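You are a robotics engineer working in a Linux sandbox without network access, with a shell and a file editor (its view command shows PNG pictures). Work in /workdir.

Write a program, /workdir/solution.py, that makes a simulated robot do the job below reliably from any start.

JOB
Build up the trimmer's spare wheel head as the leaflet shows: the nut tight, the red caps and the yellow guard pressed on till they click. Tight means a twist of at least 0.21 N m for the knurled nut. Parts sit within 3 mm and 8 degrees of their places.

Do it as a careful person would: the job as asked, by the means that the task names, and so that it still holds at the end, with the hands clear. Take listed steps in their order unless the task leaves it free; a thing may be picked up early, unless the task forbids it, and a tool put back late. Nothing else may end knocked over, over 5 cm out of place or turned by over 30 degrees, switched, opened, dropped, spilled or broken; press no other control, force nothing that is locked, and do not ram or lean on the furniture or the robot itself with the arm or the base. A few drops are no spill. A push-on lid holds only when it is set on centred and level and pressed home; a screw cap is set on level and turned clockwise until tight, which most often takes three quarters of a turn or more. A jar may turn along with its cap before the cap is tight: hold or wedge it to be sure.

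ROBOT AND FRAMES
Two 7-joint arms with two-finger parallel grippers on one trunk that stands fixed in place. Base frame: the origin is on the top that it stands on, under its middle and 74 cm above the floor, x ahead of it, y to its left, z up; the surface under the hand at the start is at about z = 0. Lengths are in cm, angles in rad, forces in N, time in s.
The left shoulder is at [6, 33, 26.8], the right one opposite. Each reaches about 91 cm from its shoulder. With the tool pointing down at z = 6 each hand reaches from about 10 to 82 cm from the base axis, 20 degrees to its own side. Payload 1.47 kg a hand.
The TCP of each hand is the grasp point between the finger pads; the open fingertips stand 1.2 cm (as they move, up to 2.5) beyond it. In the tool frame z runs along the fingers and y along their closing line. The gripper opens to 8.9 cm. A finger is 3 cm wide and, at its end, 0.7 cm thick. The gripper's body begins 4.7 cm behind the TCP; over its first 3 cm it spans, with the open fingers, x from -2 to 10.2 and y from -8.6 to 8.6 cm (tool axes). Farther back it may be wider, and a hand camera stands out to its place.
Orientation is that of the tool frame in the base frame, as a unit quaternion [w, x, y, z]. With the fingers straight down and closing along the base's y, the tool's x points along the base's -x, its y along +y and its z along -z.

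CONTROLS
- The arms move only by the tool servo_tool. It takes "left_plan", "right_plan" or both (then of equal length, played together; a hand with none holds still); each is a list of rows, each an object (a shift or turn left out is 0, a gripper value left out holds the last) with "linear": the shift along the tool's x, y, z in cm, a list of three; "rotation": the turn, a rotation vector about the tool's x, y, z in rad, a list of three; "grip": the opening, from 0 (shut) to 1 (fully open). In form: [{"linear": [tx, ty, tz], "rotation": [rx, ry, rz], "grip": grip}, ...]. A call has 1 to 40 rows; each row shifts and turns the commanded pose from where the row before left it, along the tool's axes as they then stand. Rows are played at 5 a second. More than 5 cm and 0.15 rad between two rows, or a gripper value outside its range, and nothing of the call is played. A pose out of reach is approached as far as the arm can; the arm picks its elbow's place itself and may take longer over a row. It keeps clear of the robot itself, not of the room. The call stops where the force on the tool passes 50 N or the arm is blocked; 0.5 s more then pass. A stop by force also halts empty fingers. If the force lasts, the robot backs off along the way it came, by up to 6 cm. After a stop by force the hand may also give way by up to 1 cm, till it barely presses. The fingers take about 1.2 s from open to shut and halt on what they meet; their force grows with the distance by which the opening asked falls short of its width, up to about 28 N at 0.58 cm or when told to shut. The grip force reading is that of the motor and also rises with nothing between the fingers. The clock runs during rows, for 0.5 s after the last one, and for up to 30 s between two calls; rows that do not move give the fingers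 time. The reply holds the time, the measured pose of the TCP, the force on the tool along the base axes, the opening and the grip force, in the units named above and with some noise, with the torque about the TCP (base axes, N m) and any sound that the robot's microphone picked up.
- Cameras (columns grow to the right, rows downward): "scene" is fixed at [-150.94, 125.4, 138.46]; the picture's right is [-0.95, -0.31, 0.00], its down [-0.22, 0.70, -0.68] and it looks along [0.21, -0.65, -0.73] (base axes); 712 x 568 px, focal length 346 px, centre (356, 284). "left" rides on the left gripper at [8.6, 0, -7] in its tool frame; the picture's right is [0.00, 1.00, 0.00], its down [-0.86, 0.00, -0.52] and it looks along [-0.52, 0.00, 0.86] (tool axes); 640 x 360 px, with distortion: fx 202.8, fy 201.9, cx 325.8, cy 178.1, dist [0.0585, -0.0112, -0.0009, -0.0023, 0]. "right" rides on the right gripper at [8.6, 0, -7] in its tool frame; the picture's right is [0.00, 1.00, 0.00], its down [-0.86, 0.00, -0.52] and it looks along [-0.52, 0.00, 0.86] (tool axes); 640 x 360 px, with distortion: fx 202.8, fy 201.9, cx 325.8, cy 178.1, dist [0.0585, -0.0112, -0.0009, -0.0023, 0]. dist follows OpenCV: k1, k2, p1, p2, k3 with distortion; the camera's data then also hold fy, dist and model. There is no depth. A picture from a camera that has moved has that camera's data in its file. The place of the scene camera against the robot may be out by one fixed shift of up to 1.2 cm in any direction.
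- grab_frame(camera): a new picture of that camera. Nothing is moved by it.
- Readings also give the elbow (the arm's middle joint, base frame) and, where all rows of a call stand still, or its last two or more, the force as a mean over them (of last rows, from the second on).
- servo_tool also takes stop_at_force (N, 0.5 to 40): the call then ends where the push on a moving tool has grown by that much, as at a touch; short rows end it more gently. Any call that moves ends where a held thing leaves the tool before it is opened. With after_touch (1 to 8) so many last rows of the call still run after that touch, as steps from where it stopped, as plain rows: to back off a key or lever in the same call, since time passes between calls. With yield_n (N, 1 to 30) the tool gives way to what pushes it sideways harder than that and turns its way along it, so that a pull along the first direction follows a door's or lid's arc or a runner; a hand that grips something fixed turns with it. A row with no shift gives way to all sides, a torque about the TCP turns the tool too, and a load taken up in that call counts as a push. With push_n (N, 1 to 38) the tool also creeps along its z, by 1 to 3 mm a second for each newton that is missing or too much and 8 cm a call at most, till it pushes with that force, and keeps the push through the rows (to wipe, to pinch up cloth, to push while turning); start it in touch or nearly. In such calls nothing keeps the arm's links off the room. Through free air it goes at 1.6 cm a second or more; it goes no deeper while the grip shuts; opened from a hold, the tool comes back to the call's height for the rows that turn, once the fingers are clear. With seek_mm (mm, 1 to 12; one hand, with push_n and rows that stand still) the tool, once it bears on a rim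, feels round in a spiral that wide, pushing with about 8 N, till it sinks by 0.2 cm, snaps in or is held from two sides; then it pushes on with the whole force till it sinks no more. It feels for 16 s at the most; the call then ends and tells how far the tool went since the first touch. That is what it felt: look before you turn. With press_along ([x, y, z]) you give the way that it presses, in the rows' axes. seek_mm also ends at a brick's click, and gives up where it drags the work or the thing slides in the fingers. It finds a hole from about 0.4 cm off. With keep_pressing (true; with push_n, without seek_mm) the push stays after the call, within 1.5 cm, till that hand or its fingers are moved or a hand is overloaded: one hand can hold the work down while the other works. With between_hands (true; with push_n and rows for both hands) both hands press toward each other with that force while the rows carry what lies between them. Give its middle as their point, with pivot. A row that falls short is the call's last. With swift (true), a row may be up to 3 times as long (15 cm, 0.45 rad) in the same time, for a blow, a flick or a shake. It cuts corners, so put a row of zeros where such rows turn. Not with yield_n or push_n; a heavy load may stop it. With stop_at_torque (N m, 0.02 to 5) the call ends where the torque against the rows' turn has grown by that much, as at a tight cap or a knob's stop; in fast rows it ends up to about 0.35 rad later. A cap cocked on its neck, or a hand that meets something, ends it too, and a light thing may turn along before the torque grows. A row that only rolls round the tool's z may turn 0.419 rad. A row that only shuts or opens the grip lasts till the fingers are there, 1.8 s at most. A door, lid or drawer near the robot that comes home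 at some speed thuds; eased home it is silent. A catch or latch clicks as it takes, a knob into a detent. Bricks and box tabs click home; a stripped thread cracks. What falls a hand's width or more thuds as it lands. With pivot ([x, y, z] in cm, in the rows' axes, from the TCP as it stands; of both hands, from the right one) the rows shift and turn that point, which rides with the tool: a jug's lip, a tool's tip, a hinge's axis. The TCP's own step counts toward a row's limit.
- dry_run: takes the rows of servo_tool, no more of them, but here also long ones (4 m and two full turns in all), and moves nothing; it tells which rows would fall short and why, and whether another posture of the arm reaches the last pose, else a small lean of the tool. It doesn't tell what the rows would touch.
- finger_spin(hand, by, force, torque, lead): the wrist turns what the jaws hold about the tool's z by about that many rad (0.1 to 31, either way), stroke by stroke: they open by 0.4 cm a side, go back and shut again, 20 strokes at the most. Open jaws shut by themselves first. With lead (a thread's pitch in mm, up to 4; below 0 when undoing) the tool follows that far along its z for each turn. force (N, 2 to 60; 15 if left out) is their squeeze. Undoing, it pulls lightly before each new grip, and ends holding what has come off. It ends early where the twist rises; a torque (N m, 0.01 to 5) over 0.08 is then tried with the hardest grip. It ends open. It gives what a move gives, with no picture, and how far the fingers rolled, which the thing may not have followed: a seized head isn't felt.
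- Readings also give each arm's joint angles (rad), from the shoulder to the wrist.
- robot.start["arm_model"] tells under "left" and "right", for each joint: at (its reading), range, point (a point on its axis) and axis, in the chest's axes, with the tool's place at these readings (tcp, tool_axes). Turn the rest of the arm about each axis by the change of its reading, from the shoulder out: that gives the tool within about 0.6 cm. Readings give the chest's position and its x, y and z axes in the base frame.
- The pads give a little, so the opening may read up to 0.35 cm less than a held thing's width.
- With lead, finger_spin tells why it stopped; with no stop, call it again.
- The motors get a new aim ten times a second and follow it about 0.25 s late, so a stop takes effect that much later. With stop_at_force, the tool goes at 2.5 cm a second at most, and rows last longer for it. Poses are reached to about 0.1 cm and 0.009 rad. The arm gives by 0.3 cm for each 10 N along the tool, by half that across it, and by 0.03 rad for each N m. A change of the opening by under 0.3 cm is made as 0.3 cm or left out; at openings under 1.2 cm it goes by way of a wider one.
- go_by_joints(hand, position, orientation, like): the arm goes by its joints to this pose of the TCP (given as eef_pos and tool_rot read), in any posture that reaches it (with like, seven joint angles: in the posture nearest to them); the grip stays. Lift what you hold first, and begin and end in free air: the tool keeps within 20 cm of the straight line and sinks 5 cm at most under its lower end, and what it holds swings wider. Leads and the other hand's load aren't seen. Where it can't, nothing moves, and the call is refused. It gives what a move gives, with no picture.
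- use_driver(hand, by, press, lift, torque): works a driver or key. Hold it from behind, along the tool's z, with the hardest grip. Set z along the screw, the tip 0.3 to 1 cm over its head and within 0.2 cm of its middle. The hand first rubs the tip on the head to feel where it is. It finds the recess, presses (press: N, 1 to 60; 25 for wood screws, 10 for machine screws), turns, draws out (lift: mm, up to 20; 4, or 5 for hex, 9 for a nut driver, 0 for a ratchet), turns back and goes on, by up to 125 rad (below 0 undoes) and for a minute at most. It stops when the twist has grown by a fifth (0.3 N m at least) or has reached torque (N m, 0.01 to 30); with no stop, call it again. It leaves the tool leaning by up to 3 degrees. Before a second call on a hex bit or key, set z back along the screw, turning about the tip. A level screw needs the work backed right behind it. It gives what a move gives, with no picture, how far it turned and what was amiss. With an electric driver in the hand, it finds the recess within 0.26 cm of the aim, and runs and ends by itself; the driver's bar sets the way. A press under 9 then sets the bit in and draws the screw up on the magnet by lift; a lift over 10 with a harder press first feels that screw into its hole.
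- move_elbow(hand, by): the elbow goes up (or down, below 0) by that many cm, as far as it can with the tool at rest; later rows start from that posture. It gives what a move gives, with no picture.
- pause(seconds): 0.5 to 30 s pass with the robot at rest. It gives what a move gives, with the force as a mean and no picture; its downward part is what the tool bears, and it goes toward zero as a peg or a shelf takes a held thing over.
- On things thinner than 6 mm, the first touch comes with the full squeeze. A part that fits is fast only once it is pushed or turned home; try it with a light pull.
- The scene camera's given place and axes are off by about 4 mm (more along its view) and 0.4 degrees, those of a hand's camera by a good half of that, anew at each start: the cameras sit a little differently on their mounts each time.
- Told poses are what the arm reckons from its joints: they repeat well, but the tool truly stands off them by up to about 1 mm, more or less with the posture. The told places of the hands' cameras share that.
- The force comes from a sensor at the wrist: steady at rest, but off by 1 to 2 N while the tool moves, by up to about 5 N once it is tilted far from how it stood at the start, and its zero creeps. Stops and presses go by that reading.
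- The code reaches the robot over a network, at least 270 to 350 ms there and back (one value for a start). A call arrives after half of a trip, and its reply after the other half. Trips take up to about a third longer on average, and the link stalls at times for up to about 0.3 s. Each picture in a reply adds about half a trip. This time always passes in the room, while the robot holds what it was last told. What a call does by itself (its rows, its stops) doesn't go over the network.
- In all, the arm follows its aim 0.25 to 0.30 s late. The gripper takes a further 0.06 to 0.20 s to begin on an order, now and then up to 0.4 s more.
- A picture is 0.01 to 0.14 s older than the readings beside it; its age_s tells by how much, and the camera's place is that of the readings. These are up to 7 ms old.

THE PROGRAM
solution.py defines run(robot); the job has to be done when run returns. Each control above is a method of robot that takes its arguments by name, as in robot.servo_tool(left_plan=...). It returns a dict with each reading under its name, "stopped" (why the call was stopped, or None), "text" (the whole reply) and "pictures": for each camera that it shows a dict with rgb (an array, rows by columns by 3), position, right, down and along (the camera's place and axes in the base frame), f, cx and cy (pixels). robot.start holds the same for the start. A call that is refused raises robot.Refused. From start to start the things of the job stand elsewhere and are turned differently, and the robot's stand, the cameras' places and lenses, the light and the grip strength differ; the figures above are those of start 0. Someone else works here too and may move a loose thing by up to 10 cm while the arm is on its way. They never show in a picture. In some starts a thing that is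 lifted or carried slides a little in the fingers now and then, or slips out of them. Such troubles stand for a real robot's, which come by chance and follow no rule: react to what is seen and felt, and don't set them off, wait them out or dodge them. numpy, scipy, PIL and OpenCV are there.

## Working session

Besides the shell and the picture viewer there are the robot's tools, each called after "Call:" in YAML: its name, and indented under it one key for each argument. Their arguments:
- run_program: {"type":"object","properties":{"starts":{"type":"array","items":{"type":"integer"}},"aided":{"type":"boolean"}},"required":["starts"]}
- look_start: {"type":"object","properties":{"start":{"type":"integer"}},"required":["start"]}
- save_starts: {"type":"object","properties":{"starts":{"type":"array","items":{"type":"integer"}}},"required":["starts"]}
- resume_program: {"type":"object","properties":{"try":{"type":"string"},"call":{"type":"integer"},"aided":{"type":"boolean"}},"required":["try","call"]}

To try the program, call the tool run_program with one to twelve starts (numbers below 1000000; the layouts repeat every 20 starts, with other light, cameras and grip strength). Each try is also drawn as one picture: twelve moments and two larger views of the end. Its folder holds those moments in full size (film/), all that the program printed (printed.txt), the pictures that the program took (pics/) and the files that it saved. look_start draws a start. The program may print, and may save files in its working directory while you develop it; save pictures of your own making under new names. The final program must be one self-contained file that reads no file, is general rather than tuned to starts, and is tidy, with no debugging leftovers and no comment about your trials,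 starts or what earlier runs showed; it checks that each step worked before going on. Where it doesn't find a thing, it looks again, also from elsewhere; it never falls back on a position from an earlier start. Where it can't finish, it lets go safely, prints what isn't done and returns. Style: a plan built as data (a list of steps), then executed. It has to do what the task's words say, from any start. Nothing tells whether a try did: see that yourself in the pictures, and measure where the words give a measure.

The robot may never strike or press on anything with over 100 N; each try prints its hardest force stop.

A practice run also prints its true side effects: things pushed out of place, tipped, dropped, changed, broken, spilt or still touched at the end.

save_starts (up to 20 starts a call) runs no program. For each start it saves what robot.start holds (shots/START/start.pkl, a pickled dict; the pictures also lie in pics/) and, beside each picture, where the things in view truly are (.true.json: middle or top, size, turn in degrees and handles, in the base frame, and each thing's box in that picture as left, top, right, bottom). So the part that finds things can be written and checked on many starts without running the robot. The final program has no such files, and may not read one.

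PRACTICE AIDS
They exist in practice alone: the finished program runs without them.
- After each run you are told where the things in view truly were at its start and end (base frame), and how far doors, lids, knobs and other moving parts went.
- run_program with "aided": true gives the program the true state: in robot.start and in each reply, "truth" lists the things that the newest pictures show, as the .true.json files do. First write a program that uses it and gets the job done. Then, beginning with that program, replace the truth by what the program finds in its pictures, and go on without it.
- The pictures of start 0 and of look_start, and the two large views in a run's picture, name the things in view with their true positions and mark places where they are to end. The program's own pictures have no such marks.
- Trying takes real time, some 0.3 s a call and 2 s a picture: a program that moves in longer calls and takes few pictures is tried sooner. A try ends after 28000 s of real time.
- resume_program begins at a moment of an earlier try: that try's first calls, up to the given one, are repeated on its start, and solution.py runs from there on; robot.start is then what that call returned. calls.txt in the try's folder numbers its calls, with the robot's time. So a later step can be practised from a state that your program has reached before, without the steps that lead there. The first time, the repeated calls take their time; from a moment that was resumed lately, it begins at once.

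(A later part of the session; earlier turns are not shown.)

```bash
cd /workdir; awk -F'[][ ]+' '$2>=29 && $2<=66' runs/013_start0/log.txt | cut -c1-250
```

```text
[ 29   54.4]    dry ["left hand would fall short: row 5 (row 5: the arm would meet the robot's body; short by 5.9 cm and 0.087 rad; another posture of the arm reaches the last pose)"]
[ 30   54.4] < plan_grasp G(T([16.19 20.72  3.16] y87.5 l[ -0. -20.]) gap2.9 sd20 c4.5) cpu0.2 
[ 30   54.4] < choose [left <flanged bush [16.227 21.581  0.   ] y12.5 t0.0 s0.69> G(T([16.19 20.72  3.16] y87.5 l[ -0. -20.]) gap2.9 sd20 c4.5)] cpu0.2 
[ 30   54.4] > inspect [left <flanged bush [16.227 21.581  0.   ] y12.5 t0.0 s0.69> T([16.1  18.67  8.8 ] y87.5 l[ -0. -20.])]
[ 31   59.2]    r servo 6  T([ 29.12 -47.98  24.06] y-90.0 l[-0.  -0.2]) F [0.2, 0.2, 0.0] gap 8.87 j7 -1.339 
[ 32   62.6]    l servo 13  T([16.   18.71  8.62] y17.2 l[19.5 -6.8]) F [-0.1, -0.5, 0.3] gap 8.87 j7 -1.461 
[ 33   62.6]    look
[ 33   62.6]    note cpu0.3 board[ 30.2 -20.6]t0s0.89 board[30.3 36.2]t0s0.73 bush[16.2 21.6]t0s0.69 bush[ 36.6 -26.3]t0s0.56 feed[ 36.  -20.2]t0s0.71 pinch[ 36.2 -15. ]t0s0.66 cap[28.6 38.7]t0s0.73 cap[ 27.4 -15.3]t0s0.70 guide[28.6 29.8]t0s0.72 nut
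[ 34   67.8]    l servo 13  T([16.17 18.78  8.77] y87.6 l[ -0.1 -19.7]) F [0.2, -0.1, -0.1] gap 8.87 j7 -0.36 
[ 35   67.8]    look
[ 35   67.8]    note cpu0.2 board[ 30.2 -20.6]t0s0.89 board[30.3 36.2]t0s0.73 bush[16.2 21.6]t0s0.75 bush[ 36.6 -26.3]t0s0.56 feed[ 36.  -20.2]t0s0.71 pinch[ 36.2 -15. ]t0s0.66 cap[28.6 38.7]t0s0.73 cap[ 27.4 -15.3]t0s0.70 guide[28.6 29.8]t0s0.72 nut
[ 35   67.8]      refit best_reading <flanged bush [16.192 21.593 -0.005] y12.5 t0.4 s0.69> d [-0.035  0.011 -0.005] [ 0.4 -0.1  0.1] sup0.65 fill [np.float64(0.87), np.float64(0.9)]
[ 35   67.8]      refit best_reading <flanged bush [16.189 21.596 -0.005] y-25.2 t0.4 s0.69> d [ 0.009  0.022 -0.005] [ 0.4 -0.1 -0.3] sup0.65 fill [np.float64(0.87), np.float64(0.91)]
[ 35   67.8]      refit best_reading <flanged bush [15.617 21.118  0.93 ] y38.6 t101.1 s0.54> d [ 0.065  0.05  -0.09 ] [-0.1  0.1 -0.2] sup0.37 fill [np.float64(0.87), np.float64(0.72)]
[ 35   67.8]      refit best_reading <flanged bush [17.17  22.009  0.841] y-165.2 t101.1 s0.40> d [ 0.145  0.058 -0.178] [ 0.  -0.1 -7.2] sup0.35 fill [np.float64(0.75), np.float64(0.75)]
[ 35   67.8]      refit best_reading <flanged bush [17.037 22.025  0.909] y-152.6 t101.0 s0.40> d [ 0.125 -0.099 -0.111] [ 0. -0. -8.] sup0.33 fill [np.float64(0.79), np.float64(0.75)]
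[ 35   67.8]      refit best_reading <flanged bush [16.741 22.371  0.968] y-121.1 t101.0 s0.39> d [ 0.112  0.006 -0.052] [ 0.   0.  -3.5] sup0.35 fill [np.float64(0.76), np.float64(0.79)]
[ 35   67.8]      refit best_reading <flanged bush [16.192 21.592 -0.005] y12.5 t0.4 s0.75> d [ 0.001 -0.012 -0.005] [ 0.4 -0.1  0.1] sup0.65 fill [np.float64(0.87), np.float64(0.9)]
[ 35   67.8]      refit best_reading <flanged bush [16.161 20.79   0.985] y86.8 t101.1 s0.49> d [-0.102 -0.023 -0.035] [-0.1  0.  -0.6] sup0.35 fill [np.float64(0.68), np.float64(0.9)]
[ 35   67.8]      refit best_reading <flanged bush [16.225 22.541  0.823] y-91.6 t101.1 s0.47> d [-0.024  0.078 -0.197] [ 0.1 -0.   1.8] sup0.32 fill [np.float64(0.73), np.float64(0.82)]
[ 35   67.8]      refit best_reading <flanged bush [15.97  22.542  0.698] y-74.9 t101.0 s0.46> d [ 0.001  0.076 -0.321] [0.  0.  2.3] sup0.35 fill [np.float64(0.75), np.float64(0.8)]
[ 35   67.8]      refit best_reading <flanged bush [16.469 22.502  0.962] y-106.1 t101.0 s0.45> d [-0.026  0.059 -0.057] [-0.  0.  2.] sup0.36 fill [np.float64(0.75), np.float64(0.83)]
[ 35   67.8]      refit best_reading <flanged bush [16.202 21.231  2.029] y-94.1 t179.8 s0.38> d [ 0.034 -0.003  0.029] [0.1 0.1 0.4] sup0.29 fill [np.float64(0.7), np.float64(0.77)]
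[ 35   67.8] < inspect [<flanged bush [16.192 21.592 -0.005] y12.5 t0.4 s0.71> [v33 v35]] cpu1.0 
[ 35   67.8] > plan_grasp [left <flanged bush [16.192 21.592 -0.005] y12.5 t0.4 s0.71>]
[ 36   67.8] < plan_grasp G(T([16.37 20.73  3.15] y102.6 l[ -0.2 -20.3]) gap2.9 sd20 c4.1) cpu0.0 
[ 36   67.8] > close_on [left <flanged bush [16.192 21.592 -0.005] y12.5 t0.4 s0.71> G(T([16.37 20.73  3.15] y102.6 l[ -0.2 -20.3]) gap2.9 sd20 c4.1) [v33 v35]]
[ 37   71.2]    l servo 3  T([16.67 19.08  7.83] y102.6 l[ -0.4 -20.3]) F [-0.1, -0.2, -0.1] gap 2.87 j7 -0.209 
[ 38   72.3]    l servo 1  T([16.61 19.7   6.  ] y102.5 l[  0.1 -20.3]) F [0.0, -0.3, -0.3] gap 2.87 j7 -0.216 
[ 39   74.8]    l servo 8 {'stop_at_force': 4} T([16.31 20.75  3.13] y102.5 l[  0.1 -20.3]) F [0.0, -0.4, -0.2] gap 2.87 j7 -0.206 
[ 40   74.8]    look
[ 40   74.8]      refit close_on <flanged bush [16.2   21.642 -0.021] y12.5 t0.4 s0.71> d [ 0.008  0.049 -0.016] [ 0.  0. -0.] sup0.60 fill [np.float64(0.83)]
[ 40   74.8]      refit close_on <flanged bush [16.204 21.611 -0.014] y12.5 t0.4 s0.71> d [ 0.012  0.018 -0.009] [ 0.  0. -0.] sup0.62 fill [np.float64(0.87), np.float64(0.89), np.float64(0.82)]
[ 41   77.0]    l servo 1  T([16.31 20.71  3.14] y102.6 l[ -0.5 -20.4]) F [-0.1, -0.4, -0.4] gap 1.33 j7 -0.192 
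[ 42   78.7]    l servo 4  T([16.33 20.63  4.63] y102.6 l[ -0.5 -20.2]) F [-0.2, 0.0, -0.3] gap 1.33 j7 -0.206 
[ 42   78.7] < close_on True cpu0.1 
[ 42   78.7] > set_down [left 20]
[ 44   81.1]    l servo 5  T([15.68  9.27  5.57] y68.2 l[  0.2 -20. ]) F [-0.2, -0.1, -0.6] gap 1.33 j7 -0.438 
[ 45   82.6]    l servo 3  T([15.69  9.2   3.95] y68.4 l[  0.2 -19.9]) F [-0.1, -0.4, -0.7] gap 1.33 j7 -0.41 
[ 46   85.6]    l servo 12 {'stop_at_force': 4} T([15.73  9.06  3.13] y68.7 l[  0. -20.]) F [0.3, -0.3, 0.1] gap 1.33 j7 -0.386 ["stopped in row 11 (left hand): the force on the tool changed by as much as was asked; the commanded pose now lies on the
[ 47   87.1]    l servo 1  T([15.73  9.06  3.12] y68.7 l[  0. -20.]) F [0.4, -0.2, -0.3] gap 2.93 j7 -0.386 
[ 48   89.2]    l servo 6  T([15.29  8.18  8.99] y68.7 l[  0.1 -19.9]) F [-0.3, 0.2, -0.2] gap 2.93 j7 -0.459 
[ 48   89.2] < set_down None cpu0.2 
[ 48   89.2] > choose [<flanged bush [ 36.607 -26.346   0.9  ] y12.5 t0.0 s0.56>]
[ 48   89.2] > plan_grasp [right <flanged bush [ 36.607 -26.346   0.9  ] y12.5 t0.0 s0.56>]
[ 49   89.2] < plan_grasp G(T([ 36.61 -26.35   4.12] y-47.5 l[0. 0.]) gap2.9 sdNone c0.4) cpu0.0 
[ 49   89.2] < choose [right <flanged bush [ 36.607 -26.346   0.9  ] y12.5 t0.0 s0.56> G(T([ 36.61 -26.35   4.12] y-47.5 l[0. 0.]) gap2.9 sdNone c0.4)] cpu0.0 
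[ 49   89.2] > inspect [right <flanged bush [ 36.607 -26.346   0.9  ] y12.5 t0.0 s0.56> T([ 36.61 -26.35  10.12] y-47.5 l[0. 0.])]
[ 50   92.6]    l servo 10  T([28.96 47.96 24.09] y89.8 l[-0.3 -0. ]) F [0.3, 0.0, -0.1] gap 2.93 j7 -1.393 
[ 51   94.7]    r servo 6  T([ 36.61 -26.42  10.17] y-117.3 l[ 0.1 -0.5]) F [0.0, 0.1, 0.1] gap 8.87 j7 -0.396 
[ 52   94.7]    look
[ 52   94.7]    note cpu0.3 board[ 30.2 -20.6]t0s0.89 board[30.3 36.2]t0s0.73 bush[16.   9.9]t0s1.00 bush[ 36.6 -26.2]t0s0.74 feed[ 35.9 -20. ]t0s0.64 pinch[ 36.1 -14.8]t0s0.57 cap[ 27.3 -15.3]t0s0.83 cap[28.6 38.7]t0s0.73 guide[28.6 29.8]t0s0.72 nut
[ 53   99.2]    r servo 10  T([ 36.56 -26.29  10.13] y-47.6 l[0.3 0.1]) F [0.3, 0.2, 0.0] gap 8.87 j7 -1.452 
[ 54   99.2]    look
[ 54   99.2]    note cpu0.3 board[30.3 36.2]t0s0.73 board[ 30.2 -20.5]t0s0.59 bush[16.   9.9]t0s1.00 bush[ 36.6 -26.2]t0s0.73 feed[ 36.  -20.1]t0s0.67 pinch[ 36.1 -14.9]t0s0.60 cap[ 27.3 -15.3]t0s0.83 cap[28.6 38.7]t0s0.73 guide[28.6 29.8]t0s0.72 nut
[ 54   99.2]      refit best_reading <flanged bush [ 36.575 -26.278   0.835] y12.7 t0.2 s0.56> d [-0.032  0.068 -0.065] [-0.1 -0.2  0.3] sup0.68 fill [np.float64(0.91), np.float64(0.93)]
[ 54   99.2]      refit best_reading <flanged bush [ 36.573 -26.278   0.834] y12.7 t0.2 s0.74> d [-0.005 -0.037 -0.066] [-0.1 -0.1  0.3] sup0.68 fill [np.float64(0.91), np.float64(0.93)]
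[ 54   99.2]      refit best_reading <flanged bush [ 36.981 -25.633   1.797] y-121.1 t101.0 s0.46> d [-0.06  -0.032 -0.122] [-0.   0.   1.5] sup0.32 fill [np.float64(0.83), np.float64(0.71)]
[ 54   99.2]      refit best_reading <flanged bush [ 36.294 -27.227   1.61 ] y77.5 t101.1 s0.45> d [-0.188 -0.163 -0.31 ] [-0.1  0.   0.3] sup0.36 fill [np.float64(0.83), np.float64(0.78)]
[ 54   99.2]      refit best_reading <flanged bush [ 36.137 -27.151   1.733] y65.2 t101.0 s0.44> d [-0.012 -0.117 -0.187] [-0.   0.   2.4] sup0.34 fill [np.float64(0.82), np.float64(0.78)]
[ 54   99.2]      refit best_reading <flanged bush [ 36.088 -26.862   1.968] y51.0 t101.0 s0.43> d [ 0.191 -0.068  0.049] [0.  0.  8.3] sup0.33 fill [np.float64(0.79), np.float64(0.76)]
[ 54   99.2]      refit best_reading <flanged bush [ 37.    -25.719   2.847] y-149.8 t180.0 s0.39> d [ 0.022 -0.008 -0.053] [0.  0.  0.1] sup0.26 fill [np.float64(0.75), np.float64(0.51)]
[ 54   99.2]      refit best_reading <flanged bush [ 36.572 -26.273   0.842] y18.9 t0.2 s0.73> d [ 0.021 -0.025 -0.058] [-0.1 -0.2  0.2] sup0.68 fill [np.float64(0.9), np.float64(0.92)]
[ 54   99.2]      refit best_reading <flanged bush [ 36.003 -25.754   1.859] y-45.5 t101.0 s0.45> d [ 0.056 -0.001 -0.06 ] [-0.  -0.  -1.7] sup0.34 fill [np.float64(0.72), np.float64(0.84)]
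[ 54   99.2]      refit best_reading <flanged bush [ 37.1   -26.8     2.072] y135.1 t101.1 s0.43> d [0.001 0.103 0.152] [-0.1 -0.   5.4] sup0.35 fill [np.float64(0.76), np.float64(0.77)]
[ 54   99.2]      refit best_reading <flanged bush [ 37.297 -26.48    2.098] y155.8 t100.9 s0.43> d [-0.061  0.08   0.178] [0.  0.1 0.6] sup0.33 fill [np.float64(0.71), np.float64(0.77)]
[ 54   99.2]      refit best_reading <flanged bush [ 37.256 -26.612   2.012] y149.4 t101.0 s0.42> d [-0.061  0.023  0.092] [-0.  -0.  -0.7] sup0.30 fill [np.float64(0.73), np.float64(0.8)]
[ 54   99.2]      refit best_reading <flanged bush [ 36.267 -26.135   2.498] y-142.4 t180.0 s0.41> d [ 0.005 -0.047 -0.402] [-0. -0. -0.] sup0.27 fill [np.float64(0.74), np.float64(0.82)]
[ 54   99.2] < inspect [<flanged bush [ 36.575 -26.278   0.835] y12.7 t0.2 s0.75> [v52 v54]] cpu1.0 
[ 54   99.2] > plan_grasp [right <flanged bush [ 36.575 -26.278   0.835] y12.7 t0.2 s0.75>]
[ 55   99.2] < plan_grasp G(T([ 36.57 -26.27   4.06] y-47.3 l[ 0.  -0.2]) gap2.9 sdNone c0.4) cpu0.0 
[ 55   99.2] > close_on [right <flanged bush [ 36.575 -26.278   0.835] y12.7 t0.2 s0.75> G(T([ 36.57 -26.27   4.06] y-47.3 l[ 0.  -0.2]) gap2.9 sdNone c0.4) [v52 v54]]
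[ 56  102.3]    r servo 1  T([ 36.57 -26.3    9.02] y-47.3 l[0.2 0.2]) F [-0.1, 0.1, -0.1] gap 2.87 j7 -1.456 
[ 57  103.4]    r servo 1  T([ 36.5  -26.33   7.07] y-47.3 l[-0.1 -0.3]) F [0.1, 0.2, 0.0] gap 2.87 j7 -1.429 
[ 58  105.9]    r servo 8 {'stop_at_force': 4} T([ 36.58 -26.26   4.02] y-47.3 l[-0.  -0.3]) F [0.1, 0.0, 0.0] gap 2.87 j7 -1.401 
[ 59  105.9]    look
[ 59  105.9]      refit close_on <flanged bush [ 36.69  -26.346   0.836] y12.7 t0.2 s0.75> d [ 0.115 -0.068  0.001] [-0.  0.  0.] sup0.58 fill [np.float64(0.92)]
[ 59  105.9]      refit close_on <flanged bush [ 36.576 -26.266   0.861] y12.7 t0.2 s0.75> d [0.002 0.012 0.027] [-0.  0. -0.] sup0.54 fill [np.float64(0.89), np.float64(0.92), np.float64(0.88)]
[ 60  108.2]    r servo 1  T([ 36.58 -26.24   4.03] y-47.3 l[-0.  -0.3]) F [0.2, 0.1, 0.0] gap 1.33 j7 -1.401 
[ 61  109.6]    r servo 3  T([ 36.65 -26.23   5.58] y-47.3 l[-0.  -0.3]) F [0.0, 0.2, -0.5] gap 1.33 j7 -1.422 
[ 61  109.6] < close_on True cpu0.1 
[ 61  109.6] > set_on [right bush on the left spindle]
[ 61  109.6] > plan_placing [right bush on the left spindle]
[ 61  109.6] < plan_placing [P([0.    1.455 4.6  ] y-60.0 t0.0) 0.000 0.400] cpu0.1 
[ 62  111.5]    r servo 12  T([ 34.93 -11.04   8.8 ] y-79.3 l[ 0.  -0.6]) F [0.3, 0.0, -0.2] gap 0.0 j7 -0.73 ['stopped in row 6 (right hand): the held thing left the tool; the commanded pose is now the measured one']
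[ 62  111.5] PRINT the flanged bush slipped out of the fingers; looking for it
[ 63  112.9]    r servo 2  T([ 34.89 -11.02  16.06] y-79.3 l[ 0.  -0.7]) F [0.1, 0.6, 0.0] gap 5.19 j7 -0.675 
[ 64  114.0]    r servo 1  T([ 34.94 -11.01  16.06] y-79.4 l[ 0.  -0.6]) F [0.1, 0.2, -0.2] gap 8.87 j7 -0.675 
[ 65  114.0]    look
[ 65  114.0]    note cpu0.3 board[30.3 36.2]t0s0.73 board[ 30.3 -20.6]t0s0.89 bush[16.   9.9]t0s1.00 bush[ 36.1 -20.2]t0s0.59 feed[ 36.  -20.1]t0s0.65 pinch[ 36.2 -14.9]t0s0.73 cap[ 27.4 -15.4]t0s0.76 cap[28.6 38.7]t0s0.73 guide[28.6 29.8]t0s0.72 nut
[ 65  114.0] > choose [<flanged bush [16.048  9.881  0.   ] y-21.3 t0.0 s1.00>]
[ 65  114.0] > plan_grasp [left <flanged bush [16.048  9.881  0.   ] y-21.3 t0.0 s1.00>]
[ 66  114.0] < plan_grasp G(T([16.05  9.88  3.22] y-6.3 l[0. 0.]) gap2.9 sdNone c0.4) cpu0.1 
[ 66  114.0] < choose [left <flanged bush [16.048  9.881  0.   ] y-21.3 t0.0 s1.00> G(T([16.05  9.88  3.22] y-6.3 l[0. 0.]) gap2.9 sdNone c0.4)] cpu0.1 
[ 66  114.0] > inspect [left <flanged bush [16.048  9.881  0.   ] y-21.3 t0.0 s1.00> T([16.05  9.88  9.22] y-6.3 l[0. 0.])]
```

```bash
cd /workdir && ls && wc -l src/*.py dev/*.py && cat src/a_geometry.py src/b_things.py
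```

```text
build.sh
dev
log.txt
pics
runs
shots
solution.py
src
start0
  209 src/a_geometry.py
   85 src/b_things.py
  268 src/c_vision.py
  140 src/d_bench.py
  185 src/e_hand.py
  449 src/f_job.py
   40 dev/bundle.py
   40 dev/cam.py
   19 dev/casting_param.py
   74 dev/fake.py
   79 dev/footer.py
   34 dev/kin.py
   39 dev/lib0.py
   41 dev/lib1.py
   59 dev/lib2.py
   19 dev/show.py
   31 dev/t1.py
   22 dev/t2.py
   10 dev/t3.py
   29 dev/v.py
 1872 total
"""Builds up the trimmer's spare wheel head, following its leaflet.

Lengths are in cm, angles in degrees, forces in N. Every thing has its own frame,
with the origin in the middle of its underside and, once assembled, the casting's axes.
"""
from dataclasses import dataclass, field
from functools import lru_cache
from itertools import islice, product

import cv2
import numpy as np
from scipy.spatial import ConvexHull
from scipy.spatial.transform import Rotation


# ---------------------------------------------------------------- geometry

UP = np.array([0., 0., 1.])
POINTING_DOWN = np.diag([-1., 1., -1.])


def turn(vector):
    """Rotation matrix of a rotation vector in rad."""
    return cv2.Rodrigues(np.asarray(vector, float))[0]


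def turn_vector(matrix):
    return Rotation.from_matrix(matrix).as_rotvec()


def about_z(angle):
    return turn([0, 0, np.radians(angle)])


def about_y(angle):
    return turn([0, np.radians(angle), 0])


def wrap(angle):
    return (angle + 180) % 360 - 180


def heading(vector):
    return np.degrees(np.arctan2(vector[1], vector[0]))


def length(vector):
    return np.linalg.norm(vector, axis=-1)


def lean_and_yaw(matrix):
    """Splits a rotation into a turn about z followed by a lean (a level rotation vector)."""
    axis = np.cross(UP, matrix[:, 2])
    size = length(axis)
    lean = np.arctan2(size, matrix[2, 2]) * (axis / size if size > 1e-9 else np.array([1., 0, 0]))
    return lean, heading((turn(-lean) @ matrix)[:, 0])


class Pose:
    """A rigid placement; `a @ b` chains two and `a(points)` maps points."""

    def __init__(self, p=(0, 0, 0), R=np.eye(3)):
        self.p, self.R = np.array(p, float), np.array(R, float)

    def __call__(self, points):
        return np.asarray(points, float) @ self.R.T + self.p

    def __matmul__(self, other):
        return Pose(self(other.p), self.R @ other.R)

    def inverse(self):
        return Pose(-self.p @ self.R, self.R.T)

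    def nudged(self, twist):
        """Shifted by twist[:3] and turned by twist[3:] about its own origin, in the outer axes."""
        return Pose(self.p + twist[:3], turn(twist[3:6]) @ self.R)

    def shifted(self, shift):
        return Pose(self.p + shift, self.R)

    def raised(self, height):
        return self.shifted(height * UP)

    @property
    def yaw(self):
        return lean_and_yaw(self.R)[1]

    @property
    def tilt(self):
        return np.degrees(np.arccos(np.clip(self.R[2, 2], -1, 1)))


def level(x, y, z, yaw=0.):
    return Pose((x, y, z), about_z(yaw))


def tool_pose(p, yaw, pitch=0.):
    """The tool pointing down. At yaw 0 the camera is on the -x side; pitch lowers that side."""
    return Pose(p, about_z(yaw) @ about_y(-pitch) @ POINTING_DOWN)


def circle(radius, x=0., y=0., sides=32):
    angles = np.arange(sides) * 2 * np.pi / sides
    return np.c_[x + radius * np.cos(angles), y + radius * np.sin(angles)]


def rectangle(x0, x1, y0, y1, corner=0.):
    if not corner:
        return np.array([(x0, y0), (x1, y0), (x1, y1), (x0, y1)], float)
    inner = rectangle(x0 + corner, x1 - corner, y0 + corner, y1 - corner)
    points = np.vstack([circle(corner, x, y, 24) for x, y in inner])
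    return points[ConvexHull(points).vertices]


def layer(outline, z):
    return np.c_[outline, np.full(len(outline), z)]


def prism(outline, z0, z1):
    return np.vstack([layer(outline, z0), layer(outline, z1)])


def box(x0, x1, y0, y1, z0, z1):
    return prism(rectangle(x0, x1, y0, y1), z0, z1)


def cushion(half_x, half_y, corner, z0, z1, fillet):
    """A block with rounded corners and a rounded top edge."""
    def outline(inset):
        return rectangle(inset - half_x, half_x - inset, inset - half_y, half_y - inset, corner - inset)
    arc = np.radians([0, 22.5, 45, 67.5, 90])
    return np.vstack([layer(outline(0), z0)] + [
        layer(outline(fillet * (1 - np.cos(a))), z1 - fillet * (1 - np.sin(a))) for a in arc])


class Shape:
    """A union of convex solids, each given by its corners, with the rims of holes drawn on it."""

    def __init__(self, solids, rims=(), spacing=.2):
        self.solids = solids
        self.corners = np.vstack(solids)
        self.middle = (self.corners.min(0) + self.corners.max(0)) / 2
        self.radius = length(self.corners - self.middle).max()
        self.planes, edges = [], []
        for corners in solids:
            hull = ConvexHull(corners)
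            normals = hull.equations[:, :3]
            self.planes.append(np.unique(hull.equations.round(5) + 0., axis=0))
            for face, neighbours in enumerate(hull.neighbors):
                for k, other in enumerate(neighbours):
                    if face < other and normals[face] @ normals[other] < .9999:
                        ends = corners[np.delete(hull.simplices[face], k)]
                        edges.append((*ends, normals[face], normals[other]))
        for rim, normal in rims:
            edges += [(a, b, normal, normal) for a, b in zip(rim, np.roll(rim, 1, axis=0))]
        samples = []
        for a, b, first, second in edges:
            count = int(np.ceil(length(b - a) / spacing))
            samples += [(a + (b - a) * (i + .5) / count, (b - a) / count, first, second) for i in range(count)]
        self.points, self.steps, self.first, self.second = np.array(samples).transpose(1, 0, 2)
        bend = (self.first * self.second).sum(1)
        self.drawn = (bend < .7) | (bend > .9999)

    def edges(self, eye):
        """Indices of the edge points that can be seen from eye."""
        rays = eye - self.points
        first, second = (rays * self.first).sum(1) > 0, (rays * self.second).sum(1) > 0
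        index = np.flatnonzero((first != second) | (first & self.drawn))
        return index[~self.hides(eye, self.points[index], -.02)]

    def hides(self, eye, points, margin=0.):
        """Tells for each point whether this shape, grown by margin, stands between it and eye."""
        hidden = np.zeros(len(points), bool)
        for planes in self.planes:
            start = planes[:, :3] @ eye + planes[:, 3] - margin
            rate = (points - eye) @ planes[:, :3].T
            cross = -start / np.where(np.abs(rate) < 1e-9, 1e-9, rate)
            enter = np.where(rate <= -1e-9, cross, 0).max(1, initial=0)
            leave = np.where(rate > -1e-9, cross, 1).min(1, initial=1)
            hidden |= enter < leave
        return hidden

    def contains(self, points):
        """Tells whether any of the points lies inside this shape."""
        for corners, planes in zip(self.solids, self.planes):
            near = points[((points > corners.min(0)) & (points < corners.max(0))).all(1)]
            if len(near) and (near @ planes[:, :3].T + planes[:, 3]).max(1).min() < 0:
                return True
        return False


def collides(shape, pose, things):
    """Tells whether a shape so placed cuts into one of the things."""
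    corners = pose(shape.corners)
    low, high = corners.min(0), corners.max(0)
    for thing in things:
        if (thing.corners.min(0) < high).all() and (thing.corners.max(0) > low).all():
            other, relative = thing.kind.shape, pose.inverse() @ thing.pose
            if shape.contains(relative(other.points)) or other.contains(relative.inverse()(shape.points)):
                return True
    return False


def holes(radius, z, *centres, facing=1):
    return [(layer(circle(radius, x, y, 24), z), facing * UP) for x, y in centres]


def through_holes(radius, height, *centres):
    return holes(radius, height, *centres) + holes(radius, 0, *centres, facing=-1)


# ---------------------------------------------------------------- the things of the job

DECK = 4.6
LEFT_SPINDLE, RIGHT_SPINDLE, STUD, DOWEL = (0., 1.455), (0., -2.), (-5.81, -.57), (-3.81, -.57)
GUARD_PINS = [(4.47, 1.87), (4.47, -1.87)]

# Middle and spread of each colour, as the logarithms of red and of blue over green, less the bench's.
COLOURS = {
    'bench': ((0, 0), (.05, .05)), 'green': ((-.33, -.42), (.15, .17)), 'slate': ((.115, .27), (.035, .04)),
    'grey': ((.215, .19), (.04, .05)), 'red': ((1.1, .16), (.25, .12)), 'blue': ((-.25, .8), (.13, .2)),
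    'yellow': ((.38, -.65), (.09, .3)), 'tan': ((.41, -.11), (.05, .06))}


@dataclass
class Grip:
    """Where an upright part is taken: the point between the fingertips, and the tool's yaw on the part."""
    width: float
    tips: tuple
    yaw: float = 0.


@dataclass(eq=False)
class Kind:
    name: str
    colours: tuple
    shape: Shape
    grip: Grip = None
    count: int = 1
    round: bool = False
    falls: list = field(default_factory=list)       # the other ways it can come to rest, as rotations


@dataclass(eq=False)
class Thing:
    kind: Kind
    pose: Pose
    score: float = 1.

    @property
    def middle(self):
        return self.pose(self.kind.shape.middle)

    @property
    def corners(self):
        return self.pose(self.kind.shape.corners)


def post(radius, centre, z0, z1):
    return prism(circle(radius, *centre, sides=16), z0, z1)


def ring(radius, height, bore):
    return Shape([prism(circle(radius), 0, height)], through_holes(bore, height, (0, 0)))


CASTING = Kind('head casting', ('green',), Shape(
    [cushion(9.17, 7.78, 1.43, 0, 1.77, .43), cushion(7.8, 4.6, 1.27, 1.77, DECK, .28),
     post(.39, LEFT_SPINDLE, DECK, 7.27), post(.39, RIGHT_SPINDLE, DECK, 7.27), post(.29, STUD, DECK, 7.27),
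     post(.2, DOWEL, DECK, 5.77), *[post(.24, pin, DECK, 5.52) for pin in GUARD_PINS]],
    holes(.56, 1.8, *rectangle(-7.21, 7.21, -6.32, 6.32)), spacing=.3))
LEAFLET = Kind('leaflet', ('grey',), Shape([box(0, .1, -21, 21, 0, 29.7) @ about_y(-27)], spacing=.8))
BOARD = Kind('board', ('slate',), Shape([box(-11, 11, -11, 11, 0, .9)], spacing=.6), count=2)
BLOCK = Kind('rest block', ('tan',), Shape([box(-1.2, 1.2, -2.2, 2.2, 0, .7)]))

BUSH = Kind('flanged bush', ('yellow',), Shape(
    [prism(circle(.95), 0, .3), prism(circle(.65), .3, 2)], through_holes(.4, 2, (0, 0))),
    Grip(1.3, (0, 0, .7)), count=2, round=True, falls=[about_y(101), about_y(180)])
SHIELD = Kind('dust shield', ('grey',), Shape(
    [prism(rectangle(-2.25, 2.25, -4, 4, .55), 0, .2), box(2, 2.25, -3, 3, .2, 2)],
    through_holes(.7, .2, (-.88, 1.73), (-.88, -1.73))), Grip(.25, (2.125, 0, .8), 90))
FEED_WHEEL = Kind('feed wheel', ('grey',), ring(1.95, 1.2, .7), Grip(3.9, (.8, 0, .5)), round=True)
PINCH_WHEEL = Kind('pinch wheel', ('grey',), ring(1.35, 1.2, .7), Grip(2.7, (.8, 0, .5)), round=True)
CAP = Kind('spindle cap', ('red',), Shape(
    [np.vstack([prism(circle(.85), 0, 1.3), layer(circle(.55), 1.6)])], holes(.4, 0, (0, 0), facing=-1)),
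    Grip(1.7, (0, 0, .45)), count=2, round=True, falls=[about_y(90), about_y(180)])
GUIDE = Kind('edge guide', ('blue',), Shape(
    [prism(np.vstack([rectangle(-2.55, 1.5, -1.3, 1.3), [(2.55, .4), (2.55, -.4)]]), 0, 1.6)],
    through_holes(.33, 1.6, (.78, 0), (-1.22, 0))), Grip(2.6, (-.5, 0, .4)))
NUT = Kind('knurled nut', ('yellow', 'tan'), ring(1.4, 1.6, .3), Grip(2.8, (0, 0, .4)), round=True)
GUARD = Kind('finger guard', ('yellow',), Shape(
    [box(-2.3, 2.3, -2.8, 2.8, 4, 4.3), box(2, 2.3, -2.8, 2.8, 0, 4.3), box(.4, 2.3, -2.8, 2.8, 0, 1.15)],
    through_holes(.26, 1.15, (1.4, 1.87), (1.4, -1.87))), Grip(5.6, (1.4, 0, 2.5)))
PARTS = [BUSH, SHIELD, FEED_WHEEL, PINCH_WHEEL, CAP, GUIDE, NUT, GUARD]
```

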